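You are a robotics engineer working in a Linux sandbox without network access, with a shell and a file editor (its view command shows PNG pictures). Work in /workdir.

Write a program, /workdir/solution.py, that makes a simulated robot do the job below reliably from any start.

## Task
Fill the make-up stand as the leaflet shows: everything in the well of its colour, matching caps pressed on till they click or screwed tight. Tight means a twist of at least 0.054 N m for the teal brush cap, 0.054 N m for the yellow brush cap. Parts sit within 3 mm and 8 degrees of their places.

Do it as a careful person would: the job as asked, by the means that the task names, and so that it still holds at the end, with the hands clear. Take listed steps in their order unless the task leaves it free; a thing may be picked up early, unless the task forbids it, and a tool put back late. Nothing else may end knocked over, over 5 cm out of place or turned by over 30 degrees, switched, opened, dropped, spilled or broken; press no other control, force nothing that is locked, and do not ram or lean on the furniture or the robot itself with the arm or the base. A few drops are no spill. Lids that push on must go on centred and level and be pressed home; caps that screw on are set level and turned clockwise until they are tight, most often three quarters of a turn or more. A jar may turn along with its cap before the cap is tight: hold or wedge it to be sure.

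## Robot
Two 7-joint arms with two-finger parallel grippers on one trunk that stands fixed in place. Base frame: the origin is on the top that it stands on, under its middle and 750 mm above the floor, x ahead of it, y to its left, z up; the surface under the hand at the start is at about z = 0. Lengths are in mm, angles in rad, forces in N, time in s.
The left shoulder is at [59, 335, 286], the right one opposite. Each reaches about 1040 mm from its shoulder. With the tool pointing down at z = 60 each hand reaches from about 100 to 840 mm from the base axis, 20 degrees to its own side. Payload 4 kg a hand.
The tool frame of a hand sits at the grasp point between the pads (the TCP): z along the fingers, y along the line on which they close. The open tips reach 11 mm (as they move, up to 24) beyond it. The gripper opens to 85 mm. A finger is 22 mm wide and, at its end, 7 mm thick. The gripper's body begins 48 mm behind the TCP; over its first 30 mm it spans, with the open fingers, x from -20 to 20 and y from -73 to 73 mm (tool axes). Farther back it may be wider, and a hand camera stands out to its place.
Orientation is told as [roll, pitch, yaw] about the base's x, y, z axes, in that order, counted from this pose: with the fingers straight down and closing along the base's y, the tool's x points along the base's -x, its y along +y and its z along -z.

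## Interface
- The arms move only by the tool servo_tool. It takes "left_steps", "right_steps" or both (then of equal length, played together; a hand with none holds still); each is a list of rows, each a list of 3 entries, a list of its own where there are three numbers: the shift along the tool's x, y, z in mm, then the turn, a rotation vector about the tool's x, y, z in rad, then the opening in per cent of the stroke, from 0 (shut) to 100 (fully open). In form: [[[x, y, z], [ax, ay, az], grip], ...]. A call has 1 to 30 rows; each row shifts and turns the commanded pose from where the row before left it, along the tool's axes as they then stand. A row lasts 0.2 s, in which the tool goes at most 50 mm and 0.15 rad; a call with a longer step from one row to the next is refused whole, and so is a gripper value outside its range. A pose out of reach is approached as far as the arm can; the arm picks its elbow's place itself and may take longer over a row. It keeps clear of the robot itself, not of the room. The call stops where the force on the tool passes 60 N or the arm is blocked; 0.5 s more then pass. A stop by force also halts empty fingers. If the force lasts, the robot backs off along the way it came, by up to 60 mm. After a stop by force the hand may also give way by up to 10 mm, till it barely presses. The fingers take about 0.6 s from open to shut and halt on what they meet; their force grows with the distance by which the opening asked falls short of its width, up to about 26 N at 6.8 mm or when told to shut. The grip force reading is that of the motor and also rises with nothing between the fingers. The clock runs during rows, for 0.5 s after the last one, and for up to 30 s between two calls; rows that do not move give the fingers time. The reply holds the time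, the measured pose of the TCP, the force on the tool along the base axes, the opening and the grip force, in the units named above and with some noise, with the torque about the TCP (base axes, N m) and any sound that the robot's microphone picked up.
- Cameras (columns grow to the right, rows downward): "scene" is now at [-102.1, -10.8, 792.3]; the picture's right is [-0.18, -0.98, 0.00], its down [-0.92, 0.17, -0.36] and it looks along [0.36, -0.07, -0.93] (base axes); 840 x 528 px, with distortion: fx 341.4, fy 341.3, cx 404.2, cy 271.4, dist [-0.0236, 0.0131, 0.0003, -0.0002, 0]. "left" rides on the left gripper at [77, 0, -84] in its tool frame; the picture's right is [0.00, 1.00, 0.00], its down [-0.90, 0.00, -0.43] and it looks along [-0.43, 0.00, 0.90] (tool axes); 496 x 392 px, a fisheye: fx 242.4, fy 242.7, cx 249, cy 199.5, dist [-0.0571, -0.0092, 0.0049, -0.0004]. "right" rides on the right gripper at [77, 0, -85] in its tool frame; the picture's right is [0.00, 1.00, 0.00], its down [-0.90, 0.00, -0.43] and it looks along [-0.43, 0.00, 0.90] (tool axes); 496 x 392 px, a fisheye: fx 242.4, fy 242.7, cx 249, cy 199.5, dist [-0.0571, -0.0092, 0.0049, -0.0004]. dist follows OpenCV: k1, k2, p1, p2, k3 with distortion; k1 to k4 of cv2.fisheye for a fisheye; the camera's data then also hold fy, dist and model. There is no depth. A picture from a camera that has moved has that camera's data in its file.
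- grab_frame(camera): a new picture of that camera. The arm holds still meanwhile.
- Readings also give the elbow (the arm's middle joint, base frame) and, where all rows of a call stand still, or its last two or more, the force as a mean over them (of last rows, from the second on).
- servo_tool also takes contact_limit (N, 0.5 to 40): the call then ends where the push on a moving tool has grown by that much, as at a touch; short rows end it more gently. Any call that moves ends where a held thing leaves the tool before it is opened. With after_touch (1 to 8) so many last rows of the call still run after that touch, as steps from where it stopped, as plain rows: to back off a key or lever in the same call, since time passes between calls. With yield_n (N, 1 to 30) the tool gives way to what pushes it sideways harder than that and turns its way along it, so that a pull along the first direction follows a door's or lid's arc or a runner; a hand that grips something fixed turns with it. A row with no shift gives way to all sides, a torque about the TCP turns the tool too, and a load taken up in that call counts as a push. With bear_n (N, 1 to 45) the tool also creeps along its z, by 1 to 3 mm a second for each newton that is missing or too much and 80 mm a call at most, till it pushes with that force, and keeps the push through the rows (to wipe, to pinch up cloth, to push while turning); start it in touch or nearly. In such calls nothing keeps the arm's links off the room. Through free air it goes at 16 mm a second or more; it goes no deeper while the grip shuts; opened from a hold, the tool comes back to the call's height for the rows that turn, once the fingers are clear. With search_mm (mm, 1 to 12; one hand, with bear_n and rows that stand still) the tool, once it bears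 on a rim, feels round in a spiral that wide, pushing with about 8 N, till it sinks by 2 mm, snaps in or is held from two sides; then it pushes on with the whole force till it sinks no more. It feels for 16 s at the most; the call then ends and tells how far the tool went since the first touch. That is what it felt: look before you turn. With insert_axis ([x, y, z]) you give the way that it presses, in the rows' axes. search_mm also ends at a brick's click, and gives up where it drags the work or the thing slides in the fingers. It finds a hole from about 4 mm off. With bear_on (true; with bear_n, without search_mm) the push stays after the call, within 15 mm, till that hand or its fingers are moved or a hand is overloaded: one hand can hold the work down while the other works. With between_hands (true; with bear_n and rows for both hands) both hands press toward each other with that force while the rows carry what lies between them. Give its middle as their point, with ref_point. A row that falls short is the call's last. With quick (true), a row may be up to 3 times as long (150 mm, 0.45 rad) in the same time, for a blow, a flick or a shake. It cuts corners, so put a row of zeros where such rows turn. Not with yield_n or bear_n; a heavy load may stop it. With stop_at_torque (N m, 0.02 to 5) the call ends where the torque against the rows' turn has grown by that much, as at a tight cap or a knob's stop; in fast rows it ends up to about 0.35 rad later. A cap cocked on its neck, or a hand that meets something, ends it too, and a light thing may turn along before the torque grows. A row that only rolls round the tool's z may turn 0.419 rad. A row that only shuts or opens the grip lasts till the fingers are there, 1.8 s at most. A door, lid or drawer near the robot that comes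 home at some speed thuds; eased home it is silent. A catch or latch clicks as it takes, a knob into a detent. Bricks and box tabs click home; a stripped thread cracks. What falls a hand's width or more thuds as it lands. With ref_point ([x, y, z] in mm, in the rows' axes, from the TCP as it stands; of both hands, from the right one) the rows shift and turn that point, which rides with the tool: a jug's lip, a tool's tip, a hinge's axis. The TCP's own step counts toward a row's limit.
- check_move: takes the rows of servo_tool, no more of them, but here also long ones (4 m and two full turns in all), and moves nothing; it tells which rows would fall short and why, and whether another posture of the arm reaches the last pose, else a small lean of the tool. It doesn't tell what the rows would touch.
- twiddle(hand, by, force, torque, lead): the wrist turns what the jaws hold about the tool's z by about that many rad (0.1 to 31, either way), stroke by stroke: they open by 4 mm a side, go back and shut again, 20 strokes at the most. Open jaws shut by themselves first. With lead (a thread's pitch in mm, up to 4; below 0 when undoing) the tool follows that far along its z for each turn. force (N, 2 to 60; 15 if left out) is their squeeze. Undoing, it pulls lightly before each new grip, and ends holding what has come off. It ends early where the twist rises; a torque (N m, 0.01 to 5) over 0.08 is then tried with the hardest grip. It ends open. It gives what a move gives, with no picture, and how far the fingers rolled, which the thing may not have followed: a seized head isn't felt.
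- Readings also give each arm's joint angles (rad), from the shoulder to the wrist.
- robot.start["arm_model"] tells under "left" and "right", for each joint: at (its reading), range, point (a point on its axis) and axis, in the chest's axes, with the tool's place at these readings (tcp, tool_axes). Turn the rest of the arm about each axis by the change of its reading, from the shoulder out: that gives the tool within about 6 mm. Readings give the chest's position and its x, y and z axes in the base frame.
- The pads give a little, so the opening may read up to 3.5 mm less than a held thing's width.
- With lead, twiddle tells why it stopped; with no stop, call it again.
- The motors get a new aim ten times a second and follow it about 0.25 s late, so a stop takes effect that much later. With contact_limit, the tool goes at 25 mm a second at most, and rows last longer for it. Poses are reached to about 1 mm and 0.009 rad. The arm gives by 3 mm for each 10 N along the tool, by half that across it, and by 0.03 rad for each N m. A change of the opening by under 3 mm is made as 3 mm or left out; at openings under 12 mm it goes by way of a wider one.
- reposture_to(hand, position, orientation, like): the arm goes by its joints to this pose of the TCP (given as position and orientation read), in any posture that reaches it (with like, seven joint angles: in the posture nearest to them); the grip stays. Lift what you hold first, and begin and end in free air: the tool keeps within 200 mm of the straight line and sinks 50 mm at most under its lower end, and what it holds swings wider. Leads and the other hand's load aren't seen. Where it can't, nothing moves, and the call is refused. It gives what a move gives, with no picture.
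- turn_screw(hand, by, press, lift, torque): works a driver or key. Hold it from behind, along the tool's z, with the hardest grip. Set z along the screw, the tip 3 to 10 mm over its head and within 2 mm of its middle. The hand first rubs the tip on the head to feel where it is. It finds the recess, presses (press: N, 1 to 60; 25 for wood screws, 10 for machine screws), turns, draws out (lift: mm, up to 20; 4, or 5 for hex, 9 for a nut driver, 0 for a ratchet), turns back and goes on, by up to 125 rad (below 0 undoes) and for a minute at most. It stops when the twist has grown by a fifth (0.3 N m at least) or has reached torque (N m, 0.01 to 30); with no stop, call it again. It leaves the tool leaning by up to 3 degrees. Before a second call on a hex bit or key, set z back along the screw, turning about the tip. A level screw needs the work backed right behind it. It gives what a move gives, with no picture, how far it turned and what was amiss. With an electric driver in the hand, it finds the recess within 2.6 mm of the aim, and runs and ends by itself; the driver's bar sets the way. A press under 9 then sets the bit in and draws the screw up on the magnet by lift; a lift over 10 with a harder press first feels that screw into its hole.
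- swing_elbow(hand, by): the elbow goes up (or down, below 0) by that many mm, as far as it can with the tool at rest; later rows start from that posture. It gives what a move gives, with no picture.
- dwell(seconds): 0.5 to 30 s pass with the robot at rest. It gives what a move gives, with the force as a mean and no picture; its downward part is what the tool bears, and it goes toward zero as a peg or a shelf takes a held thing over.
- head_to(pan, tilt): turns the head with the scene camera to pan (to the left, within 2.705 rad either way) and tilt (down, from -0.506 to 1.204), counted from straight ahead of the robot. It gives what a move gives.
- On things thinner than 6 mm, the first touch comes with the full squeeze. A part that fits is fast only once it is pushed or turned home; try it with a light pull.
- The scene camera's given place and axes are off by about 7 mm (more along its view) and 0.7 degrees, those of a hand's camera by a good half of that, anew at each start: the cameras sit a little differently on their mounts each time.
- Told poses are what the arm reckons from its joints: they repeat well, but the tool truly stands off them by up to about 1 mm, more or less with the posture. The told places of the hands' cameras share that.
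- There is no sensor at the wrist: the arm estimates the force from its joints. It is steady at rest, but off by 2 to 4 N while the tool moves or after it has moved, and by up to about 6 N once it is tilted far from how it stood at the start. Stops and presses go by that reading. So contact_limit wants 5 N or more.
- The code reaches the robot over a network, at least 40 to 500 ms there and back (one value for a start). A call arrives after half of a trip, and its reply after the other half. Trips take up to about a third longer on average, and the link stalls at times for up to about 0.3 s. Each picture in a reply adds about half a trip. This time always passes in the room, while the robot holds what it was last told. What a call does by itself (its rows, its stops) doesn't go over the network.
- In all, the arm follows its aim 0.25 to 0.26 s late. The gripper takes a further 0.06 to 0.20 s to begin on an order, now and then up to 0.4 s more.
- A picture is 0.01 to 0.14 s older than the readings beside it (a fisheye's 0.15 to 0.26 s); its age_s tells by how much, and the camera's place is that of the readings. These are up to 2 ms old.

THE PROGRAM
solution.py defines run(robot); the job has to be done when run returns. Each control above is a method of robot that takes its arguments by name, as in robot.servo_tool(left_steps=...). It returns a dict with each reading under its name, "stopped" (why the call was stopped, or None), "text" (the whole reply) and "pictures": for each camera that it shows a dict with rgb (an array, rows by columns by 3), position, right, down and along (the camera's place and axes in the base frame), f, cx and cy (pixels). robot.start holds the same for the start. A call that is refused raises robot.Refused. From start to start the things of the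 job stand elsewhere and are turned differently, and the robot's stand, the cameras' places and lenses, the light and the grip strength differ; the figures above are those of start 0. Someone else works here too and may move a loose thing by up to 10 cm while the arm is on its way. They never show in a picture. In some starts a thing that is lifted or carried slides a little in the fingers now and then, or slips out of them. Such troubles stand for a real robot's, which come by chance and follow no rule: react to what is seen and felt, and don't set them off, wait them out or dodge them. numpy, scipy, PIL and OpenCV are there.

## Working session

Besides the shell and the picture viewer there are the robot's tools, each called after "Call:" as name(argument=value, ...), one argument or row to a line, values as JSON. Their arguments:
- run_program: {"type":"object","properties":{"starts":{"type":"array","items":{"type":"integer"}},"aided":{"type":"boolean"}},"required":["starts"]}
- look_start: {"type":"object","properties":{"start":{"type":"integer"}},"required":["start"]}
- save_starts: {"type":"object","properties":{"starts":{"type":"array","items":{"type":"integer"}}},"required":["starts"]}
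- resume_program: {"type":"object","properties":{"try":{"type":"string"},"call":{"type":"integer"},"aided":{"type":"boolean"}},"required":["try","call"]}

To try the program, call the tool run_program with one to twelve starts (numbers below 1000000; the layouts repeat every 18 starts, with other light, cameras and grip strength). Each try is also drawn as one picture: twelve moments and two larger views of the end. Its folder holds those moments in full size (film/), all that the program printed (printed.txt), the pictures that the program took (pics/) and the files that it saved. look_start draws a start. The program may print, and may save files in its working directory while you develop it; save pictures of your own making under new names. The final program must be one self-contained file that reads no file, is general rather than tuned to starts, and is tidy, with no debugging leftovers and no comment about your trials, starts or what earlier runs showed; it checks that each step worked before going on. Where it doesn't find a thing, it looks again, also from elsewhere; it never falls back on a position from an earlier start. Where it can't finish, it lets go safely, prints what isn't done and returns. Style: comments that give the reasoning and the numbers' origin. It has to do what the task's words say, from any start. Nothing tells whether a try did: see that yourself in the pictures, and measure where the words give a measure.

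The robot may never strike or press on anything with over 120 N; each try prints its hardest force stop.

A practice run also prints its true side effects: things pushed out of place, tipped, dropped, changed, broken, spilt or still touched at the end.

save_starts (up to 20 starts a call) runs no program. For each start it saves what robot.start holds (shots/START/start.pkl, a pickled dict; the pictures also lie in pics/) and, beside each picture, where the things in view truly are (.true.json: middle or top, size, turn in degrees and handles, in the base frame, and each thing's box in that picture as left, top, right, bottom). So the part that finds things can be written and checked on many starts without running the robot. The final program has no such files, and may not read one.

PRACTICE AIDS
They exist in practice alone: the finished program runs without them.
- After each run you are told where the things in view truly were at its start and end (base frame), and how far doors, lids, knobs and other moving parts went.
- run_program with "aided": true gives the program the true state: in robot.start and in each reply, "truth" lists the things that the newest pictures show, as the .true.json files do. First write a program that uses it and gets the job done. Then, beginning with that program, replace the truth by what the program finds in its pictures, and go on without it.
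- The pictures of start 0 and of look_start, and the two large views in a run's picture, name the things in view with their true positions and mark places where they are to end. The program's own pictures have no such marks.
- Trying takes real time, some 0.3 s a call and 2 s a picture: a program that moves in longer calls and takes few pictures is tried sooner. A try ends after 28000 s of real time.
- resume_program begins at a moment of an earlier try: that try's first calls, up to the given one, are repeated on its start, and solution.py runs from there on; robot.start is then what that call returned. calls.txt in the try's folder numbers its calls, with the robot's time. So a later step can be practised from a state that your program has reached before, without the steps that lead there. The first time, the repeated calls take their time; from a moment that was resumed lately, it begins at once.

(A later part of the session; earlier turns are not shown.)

```bash
cd /workdir; wc -l src/*; cat build.sh
```

```text
   191 src/a_kin.py
   137 src/b_things.py
   302 src/c_view.py
   221 src/d_find.py
   155 src/e_scene.py
   343 src/f_arm.py
   289 src/g_plan.py
   318 src/h_look.py
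   329 src/i_job.py
  2285 total
#!/bin/bash
# build.sh [dev [extra files]]
cd /workdir
{ cat src/a_kin.py; for f in src/[b-z]_*.py; do echo; echo; tail -n +2 $f; done; } > tmp/built.py
if [ "$1" = dev ]; then shift; cat tmp/built.py tmp/devwrap.py "$@" > solution.py; else cp tmp/built.py solution.py; fi
python3 -m py_compile solution.py && wc -l solution.py
```

```bash
cd /workdir; cat src/a_kin.py src/b_things.py
```

```text
import re
from collections import Counter, namedtuple
from contextlib import suppress
from dataclasses import dataclass
from functools import lru_cache
from heapq import heapify, heappop, heappush
from itertools import combinations, permutations, product

import cv2
import numpy as np
from scipy.optimize import least_squares
from scipy.spatial.distance import cdist
from scipy.spatial.transform import Rotation

HANDS = ("left", "right")
EX, EY, EZ = np.eye(3)
TOOL_DOWN = np.diag([-1.0, 1.0, -1.0])      # the tool's axes at roll = pitch = yaw = 0


class Hitch(Exception):
    """A step did not go as planned. The hands go clear, and the step is tried again after a new look."""


class Moved(Hitch):
    """Something isn't where it was thought to be."""


class NoWay(Hitch):
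    """An arm can't get somewhere, and hasn't set out."""


# ---------------------------------------------------------------------------------------------
# Geometry. A pose is a 4 x 4 matrix, in mm.
# ---------------------------------------------------------------------------------------------

def norm(v):
    return np.linalg.norm(v, axis=-1)


def unit(v):
    v = np.asarray(v, float)
    return v / np.maximum(norm(v), 1e-9)[..., None]


def turn(vector):
    return Rotation.from_rotvec(vector).as_matrix()


def turn_of(matrix):
    return Rotation.from_matrix(matrix).as_rotvec()


def pose(axes=np.eye(3), at=(0, 0, 0)):
    result = np.eye(4)
    result[:3, :3], result[:3, 3] = axes, at
    return result


def inverse(frame):
    return pose(frame[:3, :3].T, -frame[:3, :3].T @ frame[:3, 3])


def apply(frame, points):
    """Points moved by a pose, or by each of a stack of poses."""
    place = frame[:, None, :3, 3] if frame.ndim == 3 else frame[:3, 3]
    return np.asarray(points, float) @ np.swapaxes(frame[..., :3, :3], -1, -2) + place


def shifted(frame, by):
    return pose(frame[:3, :3], frame[:3, 3] + by)


def flat_pose(x, y, z, yaw):
    return pose(turn(yaw * EZ), (x, y, z))


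def yaw_of(frame):
    return np.arctan2(frame[1, 0], frame[0, 0])


def heading(angle):
    return np.array([np.cos(angle), np.sin(angle), 0.0])


def axes_from(z, y):
    """Right-handed axes with this z and, as nearly as may be, this y."""
    z = unit(z)
    x = unit(np.cross(y, z))
    return np.column_stack([x, np.cross(z, x), z])


def angle_between(a, b):
    return np.arccos(np.clip(unit(a) @ unit(b), -1, 1))


def between(a, b, share):
    """The pose that lies this share of the way from a to b."""
    twist = turn_of(a[:3, :3].T @ b[:3, :3])
    return pose(a[:3, :3] @ turn(share * twist), a[:3, 3] + share * (b[:3, 3] - a[:3, 3]))


def apart(a, b):
    """Distance (mm) and angle (rad) between two poses."""
    return norm(a[:3, 3] - b[:3, 3]), norm(turn_of(a[:3, :3].T @ b[:3, :3]))


# ---------------------------------------------------------------------------------------------
# The arms' kinematics, from robot.start["arm_model"]
# ---------------------------------------------------------------------------------------------

class Chain:
    def __init__(self, model, chest):
        self.at = np.array(model["at"])
        self.low, self.high = np.array(model["range"]).T
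        self.points = apply(chest, model["point"])
        self.axes = unit(np.array(model["axis"]) @ chest[:3, :3].T)
        self.tool = chest @ pose(np.array(model["tool_axes"]).T, model["tcp"])
        self.twists = np.zeros((7, 4, 4))
        self.twists[:, :3, :3] = np.cross(np.eye(3), self.axes[:, None])
        self.twists[:, :3, 3] = np.cross(self.points, self.axes)
        # With all joints at zero the arm stands straight up and its axes are z, y, z, y, z, y, z:
        # a ball joint, a hinge and a ball joint, which can be solved in closed form.
        tool, points, axes = (v[0] for v in self.forward(np.zeros(7)))
        self.signs = np.sign([axes[i, 1 if i % 2 else 2] for i in range(7)])
        self.shoulder = np.array([*points[0, :2], points[1, 2]])
        self.upper, self.fore, self.hand = np.diff([*points[1::2, 2], tool[2, 3]])
        self.tool_at_zero = tool[:3, :3]

    def forward(self, joints):
        """Tool poses, and points on and directions of all axes, for a batch of postures."""
        frame, points, axes = np.eye(4), [], []
        for angle, twist, point, axis in zip((np.atleast_2d(joints) - self.at).T[..., None, None],
                                             self.twists, self.points, self.axes):
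            frame = frame @ (np.eye(4) + np.sin(angle) * twist + (1 - np.cos(angle)) * (twist @ twist))
            points.append(frame[:, :3, :3] @ point + frame[:, :3, 3])
            axes.append(frame[:, :3, :3] @ axis)
        return frame @ self.tool, np.stack(points, 1), np.stack(axes, 1)

    def jacobian(self, joints):
        """Tool poses and their derivatives by the joints (m and rad)."""
        tool, points, axes = self.forward(joints)
        linear = np.cross(axes, tool[:, None, :3, 3] - points) / 1000
        return tool, np.concatenate([linear, axes], 2).transpose(0, 2, 1)

    def follow(self, joints, goal, rounds=3):
        """The postures that reach near goals with the least turning, as the servo picks them."""
        joints = np.atleast_2d(joints).astype(float)
        for _ in range(rounds):
            tool, jac = self.jacobian(joints)
            error = np.hstack([(goal[..., :3, 3] - tool[:, :3, 3]) / 1000,
                               turn_of(goal[..., :3, :3] @ tool[:, :3, :3].transpose(0, 2, 1))])
            back = jac.transpose(0, 2, 1)
            joints += (back @ np.linalg.solve(jac @ back + 1e-5 * np.eye(6), error[..., None]))[..., 0]
        return joints

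    def agility(self, joints):
        """The least tool motion (m or rad) that one rad of joint motion can give: 0 where the arm locks."""
        jac = self.jacobian(joints)[1]
        return np.sqrt(abs(np.linalg.eigvalsh(jac @ jac.transpose(0, 2, 1))[:, 0]))

    def slack(self, joints):
        """How far (rad) the nearest joint is from its stop."""
        return np.minimum(joints - self.low, self.high - joints).min(-1)

    def postures(self, goal):
        """Postures for a tool pose, with the elbow up to 75 degrees to either side of straight up."""
        reach = goal[:3, 3] - self.hand * goal[:3, 2] - self.shoulder
        span = norm(reach)
        bend = (span ** 2 - self.upper ** 2 - self.fore ** 2) / (2 * self.upper * self.fore)
        if not np.cos(self.high[3]) < bend < 0.95:
            return np.zeros((0, 7))
        ahead = reach / span
        side = unit(np.cross(EZ, ahead))
        swing = np.radians(np.arange(-75, 76, 15))[:, None]
        out = np.cos(swing) * np.cross(ahead, side) + np.sin(swing) * side
        along = (span ** 2 + self.upper ** 2 - self.fore ** 2) / (2 * span * self.upper)
        upper, hinge = along * ahead + np.sqrt(1 - along ** 2) * out, np.cross(out, ahead)
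        shoulder = np.stack([np.cross(hinge, upper), hinge, upper], 2)
        elbow = np.arccos(bend)
        wrist = (shoulder @ turn(elbow * EY)).transpose(0, 2, 1) @ goal[:3, :3] @ self.tool_at_zero.T

        def ball(m):
            angles = np.column_stack([np.arctan2(m[:, 1, 2], m[:, 0, 2]),
                                      np.arccos(np.clip(m[:, 2, 2], -1, 1)),
                                      np.arctan2(m[:, 2, 1], -m[:, 2, 0])])
            return angles, angles * (1, -1, 1) + (np.pi, 0, np.pi)

        joints = np.vstack([np.column_stack([a, np.full(len(a), elbow), b])
                            for a in ball(shoulder) for b in ball(wrist)])
        joints = (joints * self.signs + np.pi) % (2 * np.pi) - np.pi
        return joints[self.slack(joints) > 0]
from a_kin import *
# ---------------------------------------------------------------------------------------------
# The things. Their sizes are measured in calibrated close-ups. A part's frame has its origin in
# the middle of its foot (of a cap: of its mouth) and z toward the end that is up in the stand.
# ---------------------------------------------------------------------------------------------

def round_piece(paint, *rings, at=(0, 0)):
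    """A convex piece through rings of (height, radius), as (paint, corner points)."""
    angles = np.arange(24) * np.pi / 12
    return paint, np.array([(at[0] + r * np.cos(a), at[1] + r * np.sin(a), z)
                            for z, r in rings for a in angles])


def box_piece(paint, half, height, rounding=0.0):
    """A box on the plane z = 0, with rounded edges if asked."""
    size = np.array([*half, height / 2])
    steps = np.array(list(np.ndindex(2, 2, 2)))
    corner = size - rounding + rounding * unit(steps[1:] if rounding else steps[:1])
    return paint, ((2 * steps - 1)[:, None] * corner).reshape(-1, 3) + size * EZ


# "own" stands for the part's colour.
SHAPES = {
    "nail polish": [box_piece("own", (14, 14), 38, 2.5), round_piece("white", (38, 6), (50, 6)),
                    round_piece("hole", (50.01, 4))],
    "brush cap": [round_piece("own", (0, 10), (36, 9)), round_piece("hole", (-0.01, 6.5)),
                  round_piece("white", (-13, 1.5), (-0.02, 1.5)),
                  round_piece("own", (-22, 1), (-17, 2), (-13, 1.7))],
    "lipstick": [round_piece("black", (0, 8), (2, 9), (22, 9)), round_piece("own metal", (22, 9.5), (36, 9.5)),
                 round_piece("gold", (36, 7.5), (54, 7.5)),
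                 round_piece("own", (54, 6), (63, 6), (69, 4.5), (72, 2))],
    "lipstick cap": [round_piece("own", (0, 10), (44, 10)), round_piece("hole", (-0.01, 8))],
    "blusher brush": [round_piece("own", (0, 7), (62, 7)), round_piece("gold", (62, 7), (80, 7)),
                      round_piece("hair", (80, 7), (101, 12.7), (109, 10), (114, 3))],
}
LYING_SLOPE = {"brush cap": 0.03, "blusher brush": -0.05}        # rad by which a lying part's top end dips
STAND_TOP, STAND_HALF = 30.0, (105, 60)
# For each colour: what goes into its well, the well's middle and the middle of the dot beside it.
WELLS = {
    "teal": ("nail polish", (-56, 34), (-85, 34)),
    "yellow": ("nail polish", (56, 34), (85, 34)),
    "pink": ("lipstick", (-75, -22.4), (-75, -45.25)),
    "red": ("lipstick", (-25, -22.4), (-25, -45.25)),
    "purple": ("lipstick", (25, -22.4), (25, -45.25)),
    "orange": ("lipstick", (75, -22.4), (75, -45.25)),
    "blue": ("blusher brush", (0, 41.2), (0, 21)),
}
DOT_RADIUS = 8.25
STEPS = ("nail polish", "brush cap", "lipstick", "lipstick cap", "blusher brush")       # the leaflet's order
HOSTS = {"brush cap": "nail polish", "lipstick cap": "lipstick"}
# The height of a part's frame in the stand, found by touch. A brush cap's is before it is screwed down.
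SEATS = {"nail polish": 14.0, "brush cap": 58.0, "lipstick": 14.0, "lipstick cap": 50.0, "blusher brush": 14.0}
# From where to where the pads may press: on the thick, firm pieces, never on the stick or the hair.
GRIP_ZONES = {"nail polish": (2, 36), "brush cap": (0, 36), "lipstick": (2, 36), "lipstick cap": (0, 44),
              "blusher brush": (0, 80)}
BOARD_TOP, BOARD_HALF = 8.0, (110, 100)
# The sockets and pegs on each hand's board: x, y, radius, top.
FITTINGS = {
    "left": [(0, 62, 15, 18), (0, 0, 15, 18), (-75, 62, 15, 18), (-75, -62, 15, 18), (75, -30, 14, 32)],
    "right": [(34.5, 62, 13, 34), (-55.5, 0, 13, 34), (34.5, 0, 6.5, 16), (34.5, -62, 6.5, 16),
              (-55.5, 62, 6.5, 16), (-55.5, -62, 6.5, 16)],
}
LEAFLET_HALF, LEAFLET_HEIGHT, LEAFLET_SLOPE = 210, 302, np.radians(62)      # an A3 card that leans back


class Thing:
    """Something made of convex pieces, with a pose. The lowest `sunk` mm of it are out of sight."""

    def __init__(self, name, pieces, frame=None, colour=None):
        self.name, self.pieces, self.frame, self.colour, self.sunk = name, pieces, frame, colour, None
        corners = np.vstack([points for _, points in pieces])
        self.low, self.high = corners.min(0), corners.max(0)

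    def middle(self, frame=None):
        return apply(self.frame if frame is None else frame, (self.low + self.high) / 2)


class Part(Thing):
    def __init__(self, colour, kind):
        super().__init__(f"{colour} {kind}",
                         [(paint.replace("own", colour), points) for paint, points in SHAPES[kind]])
        self.colour, self.kind = colour, kind
        self.square = kind == "nail polish"
        self.last_seen = None
        self.pointing = 0.0     # the evidence so far that its ends are not the other way round
        self.turned = 0.0       # rad by which it has been screwed on
        body = next(points for paint, points in self.pieces if colour in paint)
        self.core, self.radius = body.mean(0), body[:, 0].max()     # of its thick, coloured piece

    def measures(self, width):
        """Whether the opening can read so wide with this part in the grip. The pads give by up to 3.5 mm."""
        return -3.5 < width - 2 * self.radius < 2

    def standing(self, x, y, floor, yaw=0.0):
        """Its pose on end. A brush cap can only stand on its top."""
        if self.kind == "brush cap":
            return pose(turn(np.pi * EY), (x, y, floor + self.high[2]))
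        return flat_pose(x, y, floor, yaw)

    def reversed(self, frame):
        """The pose with the core in the same place and the ends swapped."""
        return frame @ pose(turn(np.pi * EX), 2 * self.core)

    def lying(self, x, y, floor, yaw):
        """Its pose on its side, with the core over (x, y) and the top toward yaw."""
        axes = turn(yaw * EZ) @ turn((np.pi / 2 + LYING_SLOPE.get(self.kind, 0)) * EY)
        return pose(axes, (x, y, floor + self.radius) - axes @ self.core)


def make_stand():
    pieces = [box_piece("plain", STAND_HALF, STAND_TOP)]
    for colour, (_, _, dot) in WELLS.items():
        pieces.append(round_piece(colour, (STAND_TOP + 0.2, DOT_RADIUS), at=dot))
    return Thing("stand", pieces)


def finger_tip(width):
    """How far the tips reach beyond the TCP: the fingers swing on links of 57.5 mm."""
    return np.sqrt(57.5 ** 2 - (width / 2 - 5.7) ** 2) - 33


def hand_blocks(width):
    """The gripper as tapered blocks in the tool frame: (spacing of test points, 2 x 2 x 2 corners)."""
    def block(spacing, *ends):      # an end is (half width in x, y from, y to, z)
        return spacing, np.array([[[(x, y, z) for x in (-half, half)] for y in (a, b)] for half, a, b, z in ends])

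    pad, tip = width / 2, finger_tip(width)
    finger = [block(6, (11, pad, pad + 7.5, tip), (11, pad, pad + 7.5, tip - 37.5)),
              block(10, (7, pad + 7, pad + 13, tip - 6), (13.5, pad + 2, pad + 31, tip - 50)),
              block(14, (19.5, pad + 2, pad + 13, tip - 40), (19.5, 7, 21, -77)),
              block(14, (11, pad + 19, pad + 31, tip - 48), (11, 52, 66, -62 - 0.3 * width))]
    palm = block(14, (16, -22, 22, -48), (20, -50, 50, -95))
    return finger + [(spacing, corners * (1, -1, 1)) for spacing, corners in finger] + [palm]


def make_hand(frame, width):
    return Thing("hand", [("plain", corners.reshape(8, 3)) for _, corners in hand_blocks(width)], frame)
```

```bash
cd /workdir; cat src/f_arm.py
```

```text
from e_scene import *
# ---------------------------------------------------------------------------------------------
# Moving the arms
# ---------------------------------------------------------------------------------------------

STROKE = 85.0
TOUCHED = "changed by as much"      # the words by which a reply tells that its contact limit was met
# Balls (x, y, z, radius in the tool frame) round the gripper's body, its plug, the cameras and the wrist.
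HAND_BODY = np.array([(0, 0, -112, 42), (-40, 0, -100, 24), (74, 0, -98, 32), (54, 24, -150, 30), (54, -24, -150, 30),
                      (0, 0, -160, 46), (0, 0, -205, 46), (0, 0, -250, 48), (0, 0, -309, 66)], float)
# A way is either a line of poses for the servo or the postures between swings; `trail` has all postures passed.
Route = namedtuple("Route", "line stops trail")


@lru_cache(None)
def hand_balls(width):
    """The hand as a few balls that enclose it."""
    tip = finger_tip(width)
    finger = np.array([(0, width / 2 + 5, tip - 9, 15), (0, width / 2 + 12, tip - 30, 19),
                       (0, width / 2 + 18, tip - 52, 23), (0, 40, -68, 30)])
    return np.vstack([finger, finger * (1, -1, 1, 1), HAND_BODY])


@lru_cache(None)
def hand_points(width):
    """The hand in detail: the fingers and the palm as balls without size on their faces."""
    points = []
    for spacing, grid in hand_blocks(width):
        for axis in range(3):
            first, last = np.take(grid, 0, axis), np.take(grid, 1, axis)
            grid = np.linspace(first, last, int(norm(last - first).max() / spacing) + 2, axis=axis)
        outer = np.ones(grid.shape[:3], bool)
        outer[1:-1, 1:-1, 1:-1] = False
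        points.append(np.pad(grid[outer], ((0, 0), (0, 1))))
    return np.vstack(points + [HAND_BODY])


def hover_over(tool, balls):
    """The tool pose straight over this one at which it may travel."""
    return shifted(tool, (HOVER - (apply(tool, balls[:, :3])[:, 2] - balls[:, 3]).min()) * EZ)


def steps_between(a, b, length, angle):
    """The shares of the way from a to b at which even steps of at most this size end."""
    count = int(np.ceil(max(*np.divide(apart(a, b), (length, angle)), 1e-6)))
    return np.arange(1, count + 1) / count


def swing(a, b):
    """The postures passed when the joints turn evenly from a to b."""
    return np.linspace(a, b, int(abs(b - a) @ (12, 12, 10, 10, 6, 6, 2)) + 3)


def ball_gaps(points, radii, others):
    """For each posture of one arm, its least gap to the balls (points, radii) of the other."""
    centres, sizes = others[0].reshape(-1, 3), np.broadcast_to(others[1], others[0].shape[:-1]).ravel()
    return np.array([(cdist(row, centres) - sizes - radii[:, None]).min() for row in points])


class Arm:
    """One arm. `aim` is the pose that the servo was last told, `held` that of a held part in the tool frame."""

    def __init__(self, robot, readings, scene, hand):
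        self.robot, self.readings, self.scene, self.hand = robot, readings, scene, hand
        chest = pose(np.array(readings["chest axes"]).T, readings["chest position"])
        self.chain = Chain(readings["arm_model"][hand], chest)
        self.aim, self.opening = self.tool, STROKE
        self.side, self.mount, self.other = np.sign(self.chain.shoulder[1]), np.eye(4), None
        self.held, self.load = None, np.zeros((0, 4))
        self.way_back = []      # the places by which the hand gets out of the clutter

    def hold(self, part, held):
        self.scene.carried, self.held = part, held
        self.load = balls_of(part, held) if part else np.zeros((0, 4))

    @property
    def tool(self):
        axes = Rotation.from_euler("xyz", self.readings[self.hand + "_orientation"]).as_matrix() @ TOOL_DOWN
        return pose(axes, self.readings[self.hand + "_position"])

    @property
    def joints(self):
        return np.array(self.readings[self.hand + "_joint angles"])

    @property
    def width(self):
        return float(np.clip(self.readings[self.hand + "_gripper_width"], 0, STROKE))

    # ---- servo ------------------------------------------------------------------------------

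    def play(self, poses, still=0, **options):
        """Send one row for each pose, and so many still ones. Gives the text of the replies."""
        poses, text = list(poses) + [poses[-1] if poses else self.aim] * still, ""
        for first in range(0, len(poses), 30):
            rows = []
            for goal in poses[first:first + 30]:
                step, self.aim = inverse(self.aim) @ goal, goal
                rows.append([step[:3, 3].round(6).tolist(), turn_of(step[:3, :3]).round(8).tolist(),
                             100 * self.opening / STROKE])
            reply = self.robot.servo_tool(**{self.hand + "_steps": rows}, **options)
            self.readings.update(reply)
            text += reply["text"]
            miss = np.array(apart(self.aim, self.tool))
            short = any(miss > (2.5, 0.02)) if "out of reach" in text else not options and any(miss > (10, 0.08))
            if reply["stopped"] or short:
                self.aim = self.tool
                if TOUCHED in text:
                    break
                raise Hitch(f"the {self.hand} arm stopped: {reply['stopped'] or 'it fell short'}")
        return text

    def rows_to(self, goals, length, angle):
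        """The poses of the rows along straight lines. They are shorter where a joint would turn by over 0.2 rad,
        since the servo then lets the elbow go its own way."""
        poses, joints = [self.aim], self.joints
        for start, goal in zip([self.aim, *goals], goals):
            for share in steps_between(start, goal, length, angle):
                end = between(start, goal, share)
                before, joints = joints, self.chain.follow(joints, end)[0]
                count = min(int(abs(joints - before).max() / 0.2) + 1, 5)
                poses += [between(poses[-1], end, (k + 1) / count) for k in range(count)]
        return poses[1:]

    def move(self, *goals, speed=1.0):
        """Go through free air. The last row is split up so that the arm stops without a swing."""
        poses = self.rows_to(goals, 48 * speed, 0.145 * speed)
        poses.insert(-1, between([self.aim, *poses][-2], poses[-1], 0.75))
        self.play(poses, still=2)
        self.aim = between(self.aim, self.tool, 0.4)    # the servo's aim shows only in readings that stick by 0.5 mm

    def feel(self, *goals, limit, step=5.0, still=0):
        """Go slowly till the push grows by `limit` N. Gives the text of the replies."""
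        return self.play(self.rows_to(goals, step, 0.03), still, contact_limit=limit)

    def grip(self, opening):
        self.opening = opening
        self.play([], still=2)

    def withdraw(self):
        places, self.way_back = self.way_back, []
        if places:
            self.move(*(pose(self.aim[:3, :3], place) for place in places), speed=0.4)

    def twiddle(self, by, torque, lead):
        """Turn what stands between the fingers. Gives how far they rolled and whether the torque was reached."""
        reply = self.robot.twiddle(hand=self.hand, by=by, force=15, torque=torque, **({"lead": lead} if lead else {}))
        self.readings.update(reply)
        self.aim, self.opening = self.tool, self.width
        rolled = re.search(r"fingers rolled: *-?([\d.]*\d)", reply["text"])
        return float(rolled[1]) if rolled else 0.0, "rose to the torque" in reply["text"]

    # ---- planning ---------------------------------------------------------------------------

    def links(self, joints):
        """The balls round the upper arm, the elbow and the forearm for a batch of postures, and the tool's poses."""
        tool, points, _ = self.chain.forward(joints)
        elbow, wrist = points[:, 3], tool[:, :3, 3] - self.chain.hand * tool[:, :3, 2]
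        centres = np.concatenate([np.linspace(self.chain.shoulder + 0 * elbow, elbow, 9, axis=1)[:, 1:],
                                  np.linspace(elbow, wrist, 7, axis=1)[:, 1:-1]], 1)
        return centres, np.array([56, 54, 52, 52, 52, 54, 60, 80, 60, 52, 50, 50, 54]), tool

    def body(self, joints):
        """The balls round the whole arm with its load."""
        centres, radii, tool = self.links(joints)
        hand = np.vstack([hand_balls(round(self.width)), hand_balls(round(self.opening))[:8], self.load])
        return np.concatenate([centres, apply(tool, hand[:, :3])], 1), np.append(radii, hand[:, 3])

    def strain(self, joints):
        """How awkward each posture is: near a stop, near a lock or near the furniture. Infinite if it won't do."""
        centres, radii, tool = self.links(joints)
        slack, agility, elbow = self.chain.slack(joints), self.chain.agility(joints), centres[:, 7]
        # The elbow may be off its planned place, most of all near a joint's stop, from which the servo steers away.
        stray = np.outer(8 + 25 * ramp(-slack, -0.35, -0.2), 1 - abs(np.arange(-4, 6)) / 7)
        room = (self.scene.room_gaps(centres[:, 3:], radii[3:], 110) - stray).min(1)    # less the balls at its base
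        own = (norm(apply(tool, HAND_BODY[:, :3])[:, :, None] - centres[:, None, :7])
               - HAND_BODY[:, 3:] - radii[:7]).min((1, 2))
        cost = (ramp(-slack, -0.5, 0) + 1.5 * ramp(-room, -75, 0) ** 2 + ramp(-agility, -0.12, 0)
                + ramp(-elbow[:, 2], -650, 0) + ramp(-self.side * elbow[:, 1], -150, 50)
                + 0.5 * ramp(abs(joints[:, 0]), 1.5, 3))
        fine = (slack > 0.06) & (agility > 0.035) & (room > 0) & (own > 10) & (elbow[:, 2] > 330)
        return np.where(fine, cost, np.inf)

    def trace(self, joints, path):
        """Follow a path from postures at its start. Of those that can: the worst strain, and all postures passed."""
        trail, cost = np.zeros((len(joints), 0, 7)), np.zeros(len(joints))
        poses = path[:1] + [between(a, b, share) for a, b in zip(path, path[1:])
                            for share in steps_between(a, b, 60, 0.25)]
        for goal in poses:
            if not len(joints):
                break
            joints = self.chain.follow(joints, goal, 2)
            cost = np.maximum(cost, self.strain(joints))
            keep = np.isfinite(cost)
            joints, cost, trail = joints[keep], cost[keep], np.concatenate([trail, joints[:, None]], 1)[keep]
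        return cost, trail

    def stances(self, path):
        if not all(len(self.chain.postures(goal)) for goal in path[1:]):
            return np.zeros(0), np.zeros((0, 1, 7))
        return self.trace(self.chain.postures(path[0]), path)

    def passes(self, trail, avoid):
        """Whether the arm can travel through these postures over the clutter, and past the balls to avoid."""
        if len(trail) > 24 and not self.passes(np.vstack([trail[:-1:5], trail[-1]]), avoid):
            return False
        points, radii = self.body(trail)
        lowest = (points[..., 2] - radii).min(1)
        # Between the ends of its way the arm lags and cuts corners.
        lag = np.minimum(25, 0.1 * np.minimum(norm(points - points[0]), norm(points - points[-1])))
        gaps = (self.scene.room_gaps(points[:, 3:], radii[3:], 30) - lag[:, 3:]).min(1)
        if lowest.min() < min(CLUTTER_TOP, lowest[0] - 2) or gaps.min() < min(0, gaps[0] - 1):
            return False
        return avoid is None or (gaps := ball_gaps(points, radii, avoid)).min() > min(10, gaps[0] - 1)

    def lines(self, goal):
        """Ways for the servo to a pose: straight, or in an arch, on which the hand may roll the long way round."""
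        yield [goal]
        for rise, roll in product((40, 120), (0, 2 * np.pi, -2 * np.pi)):
            yield [shifted(between(self.aim, goal, share), rise * np.sin(np.pi * share) * EZ)
                   @ pose(turn(share * roll * EZ)) for share in np.arange(1, 9) / 8]

    def route(self, path, avoid=None, end_off=None, tried=()):
        """A Route to the start of a path after which the arm can follow it; or None.

        The way keeps off the balls `avoid`, and its end off the balls `end_off`. No swing ends in a `tried` posture.
        """
        def ranked(costs, trails):
            if end_off is not None and len(costs):
                costs = np.where(ball_gaps(*self.body(trails[:, -1]), end_off) > 10, costs, np.inf)
            return [(costs[k], trails[k]) for k in np.argsort(costs) if np.isfinite(costs[k])]

        def untried(joints):
            return all(abs(joints - other).max() > 0.3 for other in tried)

        costs, trails = self.stances(path)
        # Bending the wrist over to its other side sweeps the hand widest.
        ends = ranked(costs + abs(trails[:, 0] - self.joints) @ (0.15, 0.3, 0.15, 0.2, 0.3, 0.8, 0.1), trails)
        good_enough = np.inf if tried or not ends else ends[0][0] + 0.4
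        fallback = None
        for line in self.lines(path[0]) if len(costs) else ():
            for cost, trail in ranked(*self.trace(self.joints[None], [self.aim, *line, *path[1:]])):
                arrival = sum(len(steps_between(a, b, 60, 0.25)) for a, b in zip([self.aim, *line], line))
                if self.passes(trail[:arrival + 1], avoid):
                    if self.strain(trail[arrival:]).max() < good_enough:
                        return Route(line, [], trail)
                    fallback = fallback or Route(line, [], trail)
        trails = [trail for _, trail in ends if untried(trail[0])][:6]
        for trail in trails:
            if self.passes(swing(self.joints, trail[0]), avoid):
                return Route([], [self.joints, trail[0]], np.vstack([swing(self.joints, trail[0]), trail]))
        return fallback or trails and self.roundabout(trails[:4], avoid, len(tried)) or None

    def roundabout(self, trails, avoid, seed):
        """A Route of several swings to the start of one of these trails: they branch out from both ends till they meet."""
        chance, trees = np.random.default_rng(seed), ([[self.joints]], [[trail[0]] for trail in trails])
        for side in np.arange(500) % 2:
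            branch, other = (trees[k][chance.integers(len(trees[k]))] for k in (side, 1 - side))
            vias = (branch[-1] + chance.uniform(0, 0.6) * (other[-1] - branch[-1])
                    + chance.uniform(0.1, 0.6) * chance.normal(size=(4, 7)) * (1, 0.6, 1, 0.6, 1, 1, 1))
            costs = self.strain(vias)
            via = vias[np.argmin(costs)]
            if costs.min() == np.inf or not self.passes(swing(branch[-1], via), avoid):
                continue
            trees[side].append(branch + [via])
            for other in sorted(trees[1 - side], key=lambda other: norm(other[-1] - via))[:3]:
                if self.passes(swing(other[-1], via), avoid):
                    ahead, stops = (branch + [via] + other[::-1])[::1 - 2 * side], [self.joints]
                    while len(ahead) > 1:       # leave out the stops that aren't needed
                        ahead = next(ahead[k:] for k in range(len(ahead) - 1, 0, -1)
                                     if k == 1 or self.passes(swing(ahead[0], ahead[k]), avoid))
                        stops.append(ahead[0])
                    trail = min(trails, key=lambda trail: norm(trail[0] - stops[-1]))
                    return Route([], stops, np.vstack([*map(swing, stops, stops[1:]), trail]))
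        return None

    # ---- travel -----------------------------------------------------------------------------

    def reposture(self, trail):
        """Swing through postures, in pieces that stray less from the straight way than reposture_to allows:
        200 mm, 50 mm downward, and little in the tilt of a load."""
        tools = self.chain.forward(trail)[0]
        places = tools[:, :3, 3]
        bulge, tilt = np.max([apart(tool, between(tools[0], tools[-1], share))
                              for tool, share in zip(tools, np.linspace(0, 1, len(tools)))], 0)
        dip = places[[0, -1], 2].min() - places[:, 2].min()
        if len(trail) < 7 or bulge < 150 and dip < 30 and (self.held is None or tilt < 0.2):
            try:
                reply = self.robot.reposture_to(
                    hand=self.hand, position=places[-1].tolist(), like=trail[-1].tolist(),
                    orientation=Rotation.from_matrix(tools[-1, :3, :3] @ TOOL_DOWN).as_euler("xyz").tolist())
            except self.robot.Refused:
                if len(trail) < 7:
                    raise
            else:
                self.readings.update(reply)
                self.aim = between(tools[-1], self.tool, 1.0 if reply["stopped"] else 0.4)
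                if reply["stopped"]:
                    raise Hitch(f"the {self.hand} arm stopped: {reply['stopped']}")
                return
        # Split near the middle, but not with the upper arm upright, where the pose leaves the shoulder undetermined.
        split = 1 + np.argmin((abs(np.linspace(-1, 1, len(trail))) + 0.6 * ramp(-abs(trail[:, 1]), -0.25, -0.1))[1:-1])
        self.reposture(trail[:split + 1])
        self.reposture(trail[split:])

    def travel(self, path, avoid=None, end_off=None):
        """Go to the first pose of a path, in a posture from which the arm can follow the rest."""
        tried = []
        while len(tried) < 6 and (route := self.route(path, avoid, end_off, tried)):
            if avoid is None:
                self.other.make_way(*self.body(route.trail))
            if route.line:
                self.move(*route.line)
                if len(self.trace(self.joints[None], path)[0]):
                    return
            # A swing ends only near the posture asked, or is refused; either way the rest is planned anew.
            tried.append(route.stops[-1] if route.stops else self.joints)
            with suppress(self.robot.Refused):
                for stop in route.stops[1:]:
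                    self.reposture(swing(self.joints, stop))
        raise NoWay(f"the {self.hand} arm has no free way to {np.rint(path[0][:3, 3])}")

    def make_way(self, points, radii):
        """Get well out of the balls that the other arm will sweep: to this arm's own side, rearing up if need be."""
        balls = np.vstack([hand_balls(round(self.width)), self.load])
        for rear, margin in ((0, 90), (0, 30), (0.5, 30), (1.0, 30)):
            swept = points, radii + margin
            if ball_gaps(*self.body(self.joints), swept)[0] > 0:
                return
            facing, rests = yaw_of(self.tool @ pose(TOOL_DOWN)), []
            for x, y, yaw in product((280, 380, 200, 480), (330, 260, 400, 190, 120), (0, 1.5, -1.5)):
                rest = flat_pose(x, self.side * y, 280, facing + yaw) @ pose(TOOL_DOWN)
                rest = nudged(rest, np.append(0 * EY, -rear * EY), self.chain.shoulder)
                hand = apply(rest, balls[:, :3])
                if (len(rests) < 4 and ball_gaps(hand[None], balls[:, 3], swept)[0] > 15
                        and self.scene.room_gaps(hand, balls[:, 3], 40).min() > margin / 3):
                    costs, trails = self.stances([rest])
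                    if len(costs) and (ball_gaps(*self.body(trails[:, 0]), swept) > 15 + 20 * costs).any():
                        rests.append(rest)
            for rest in rests:
                with suppress(NoWay):
                    self.travel([rest], self.other.body(self.other.joints), swept)
                    return
        raise NoWay(f"the {self.hand} arm can't make way")
```

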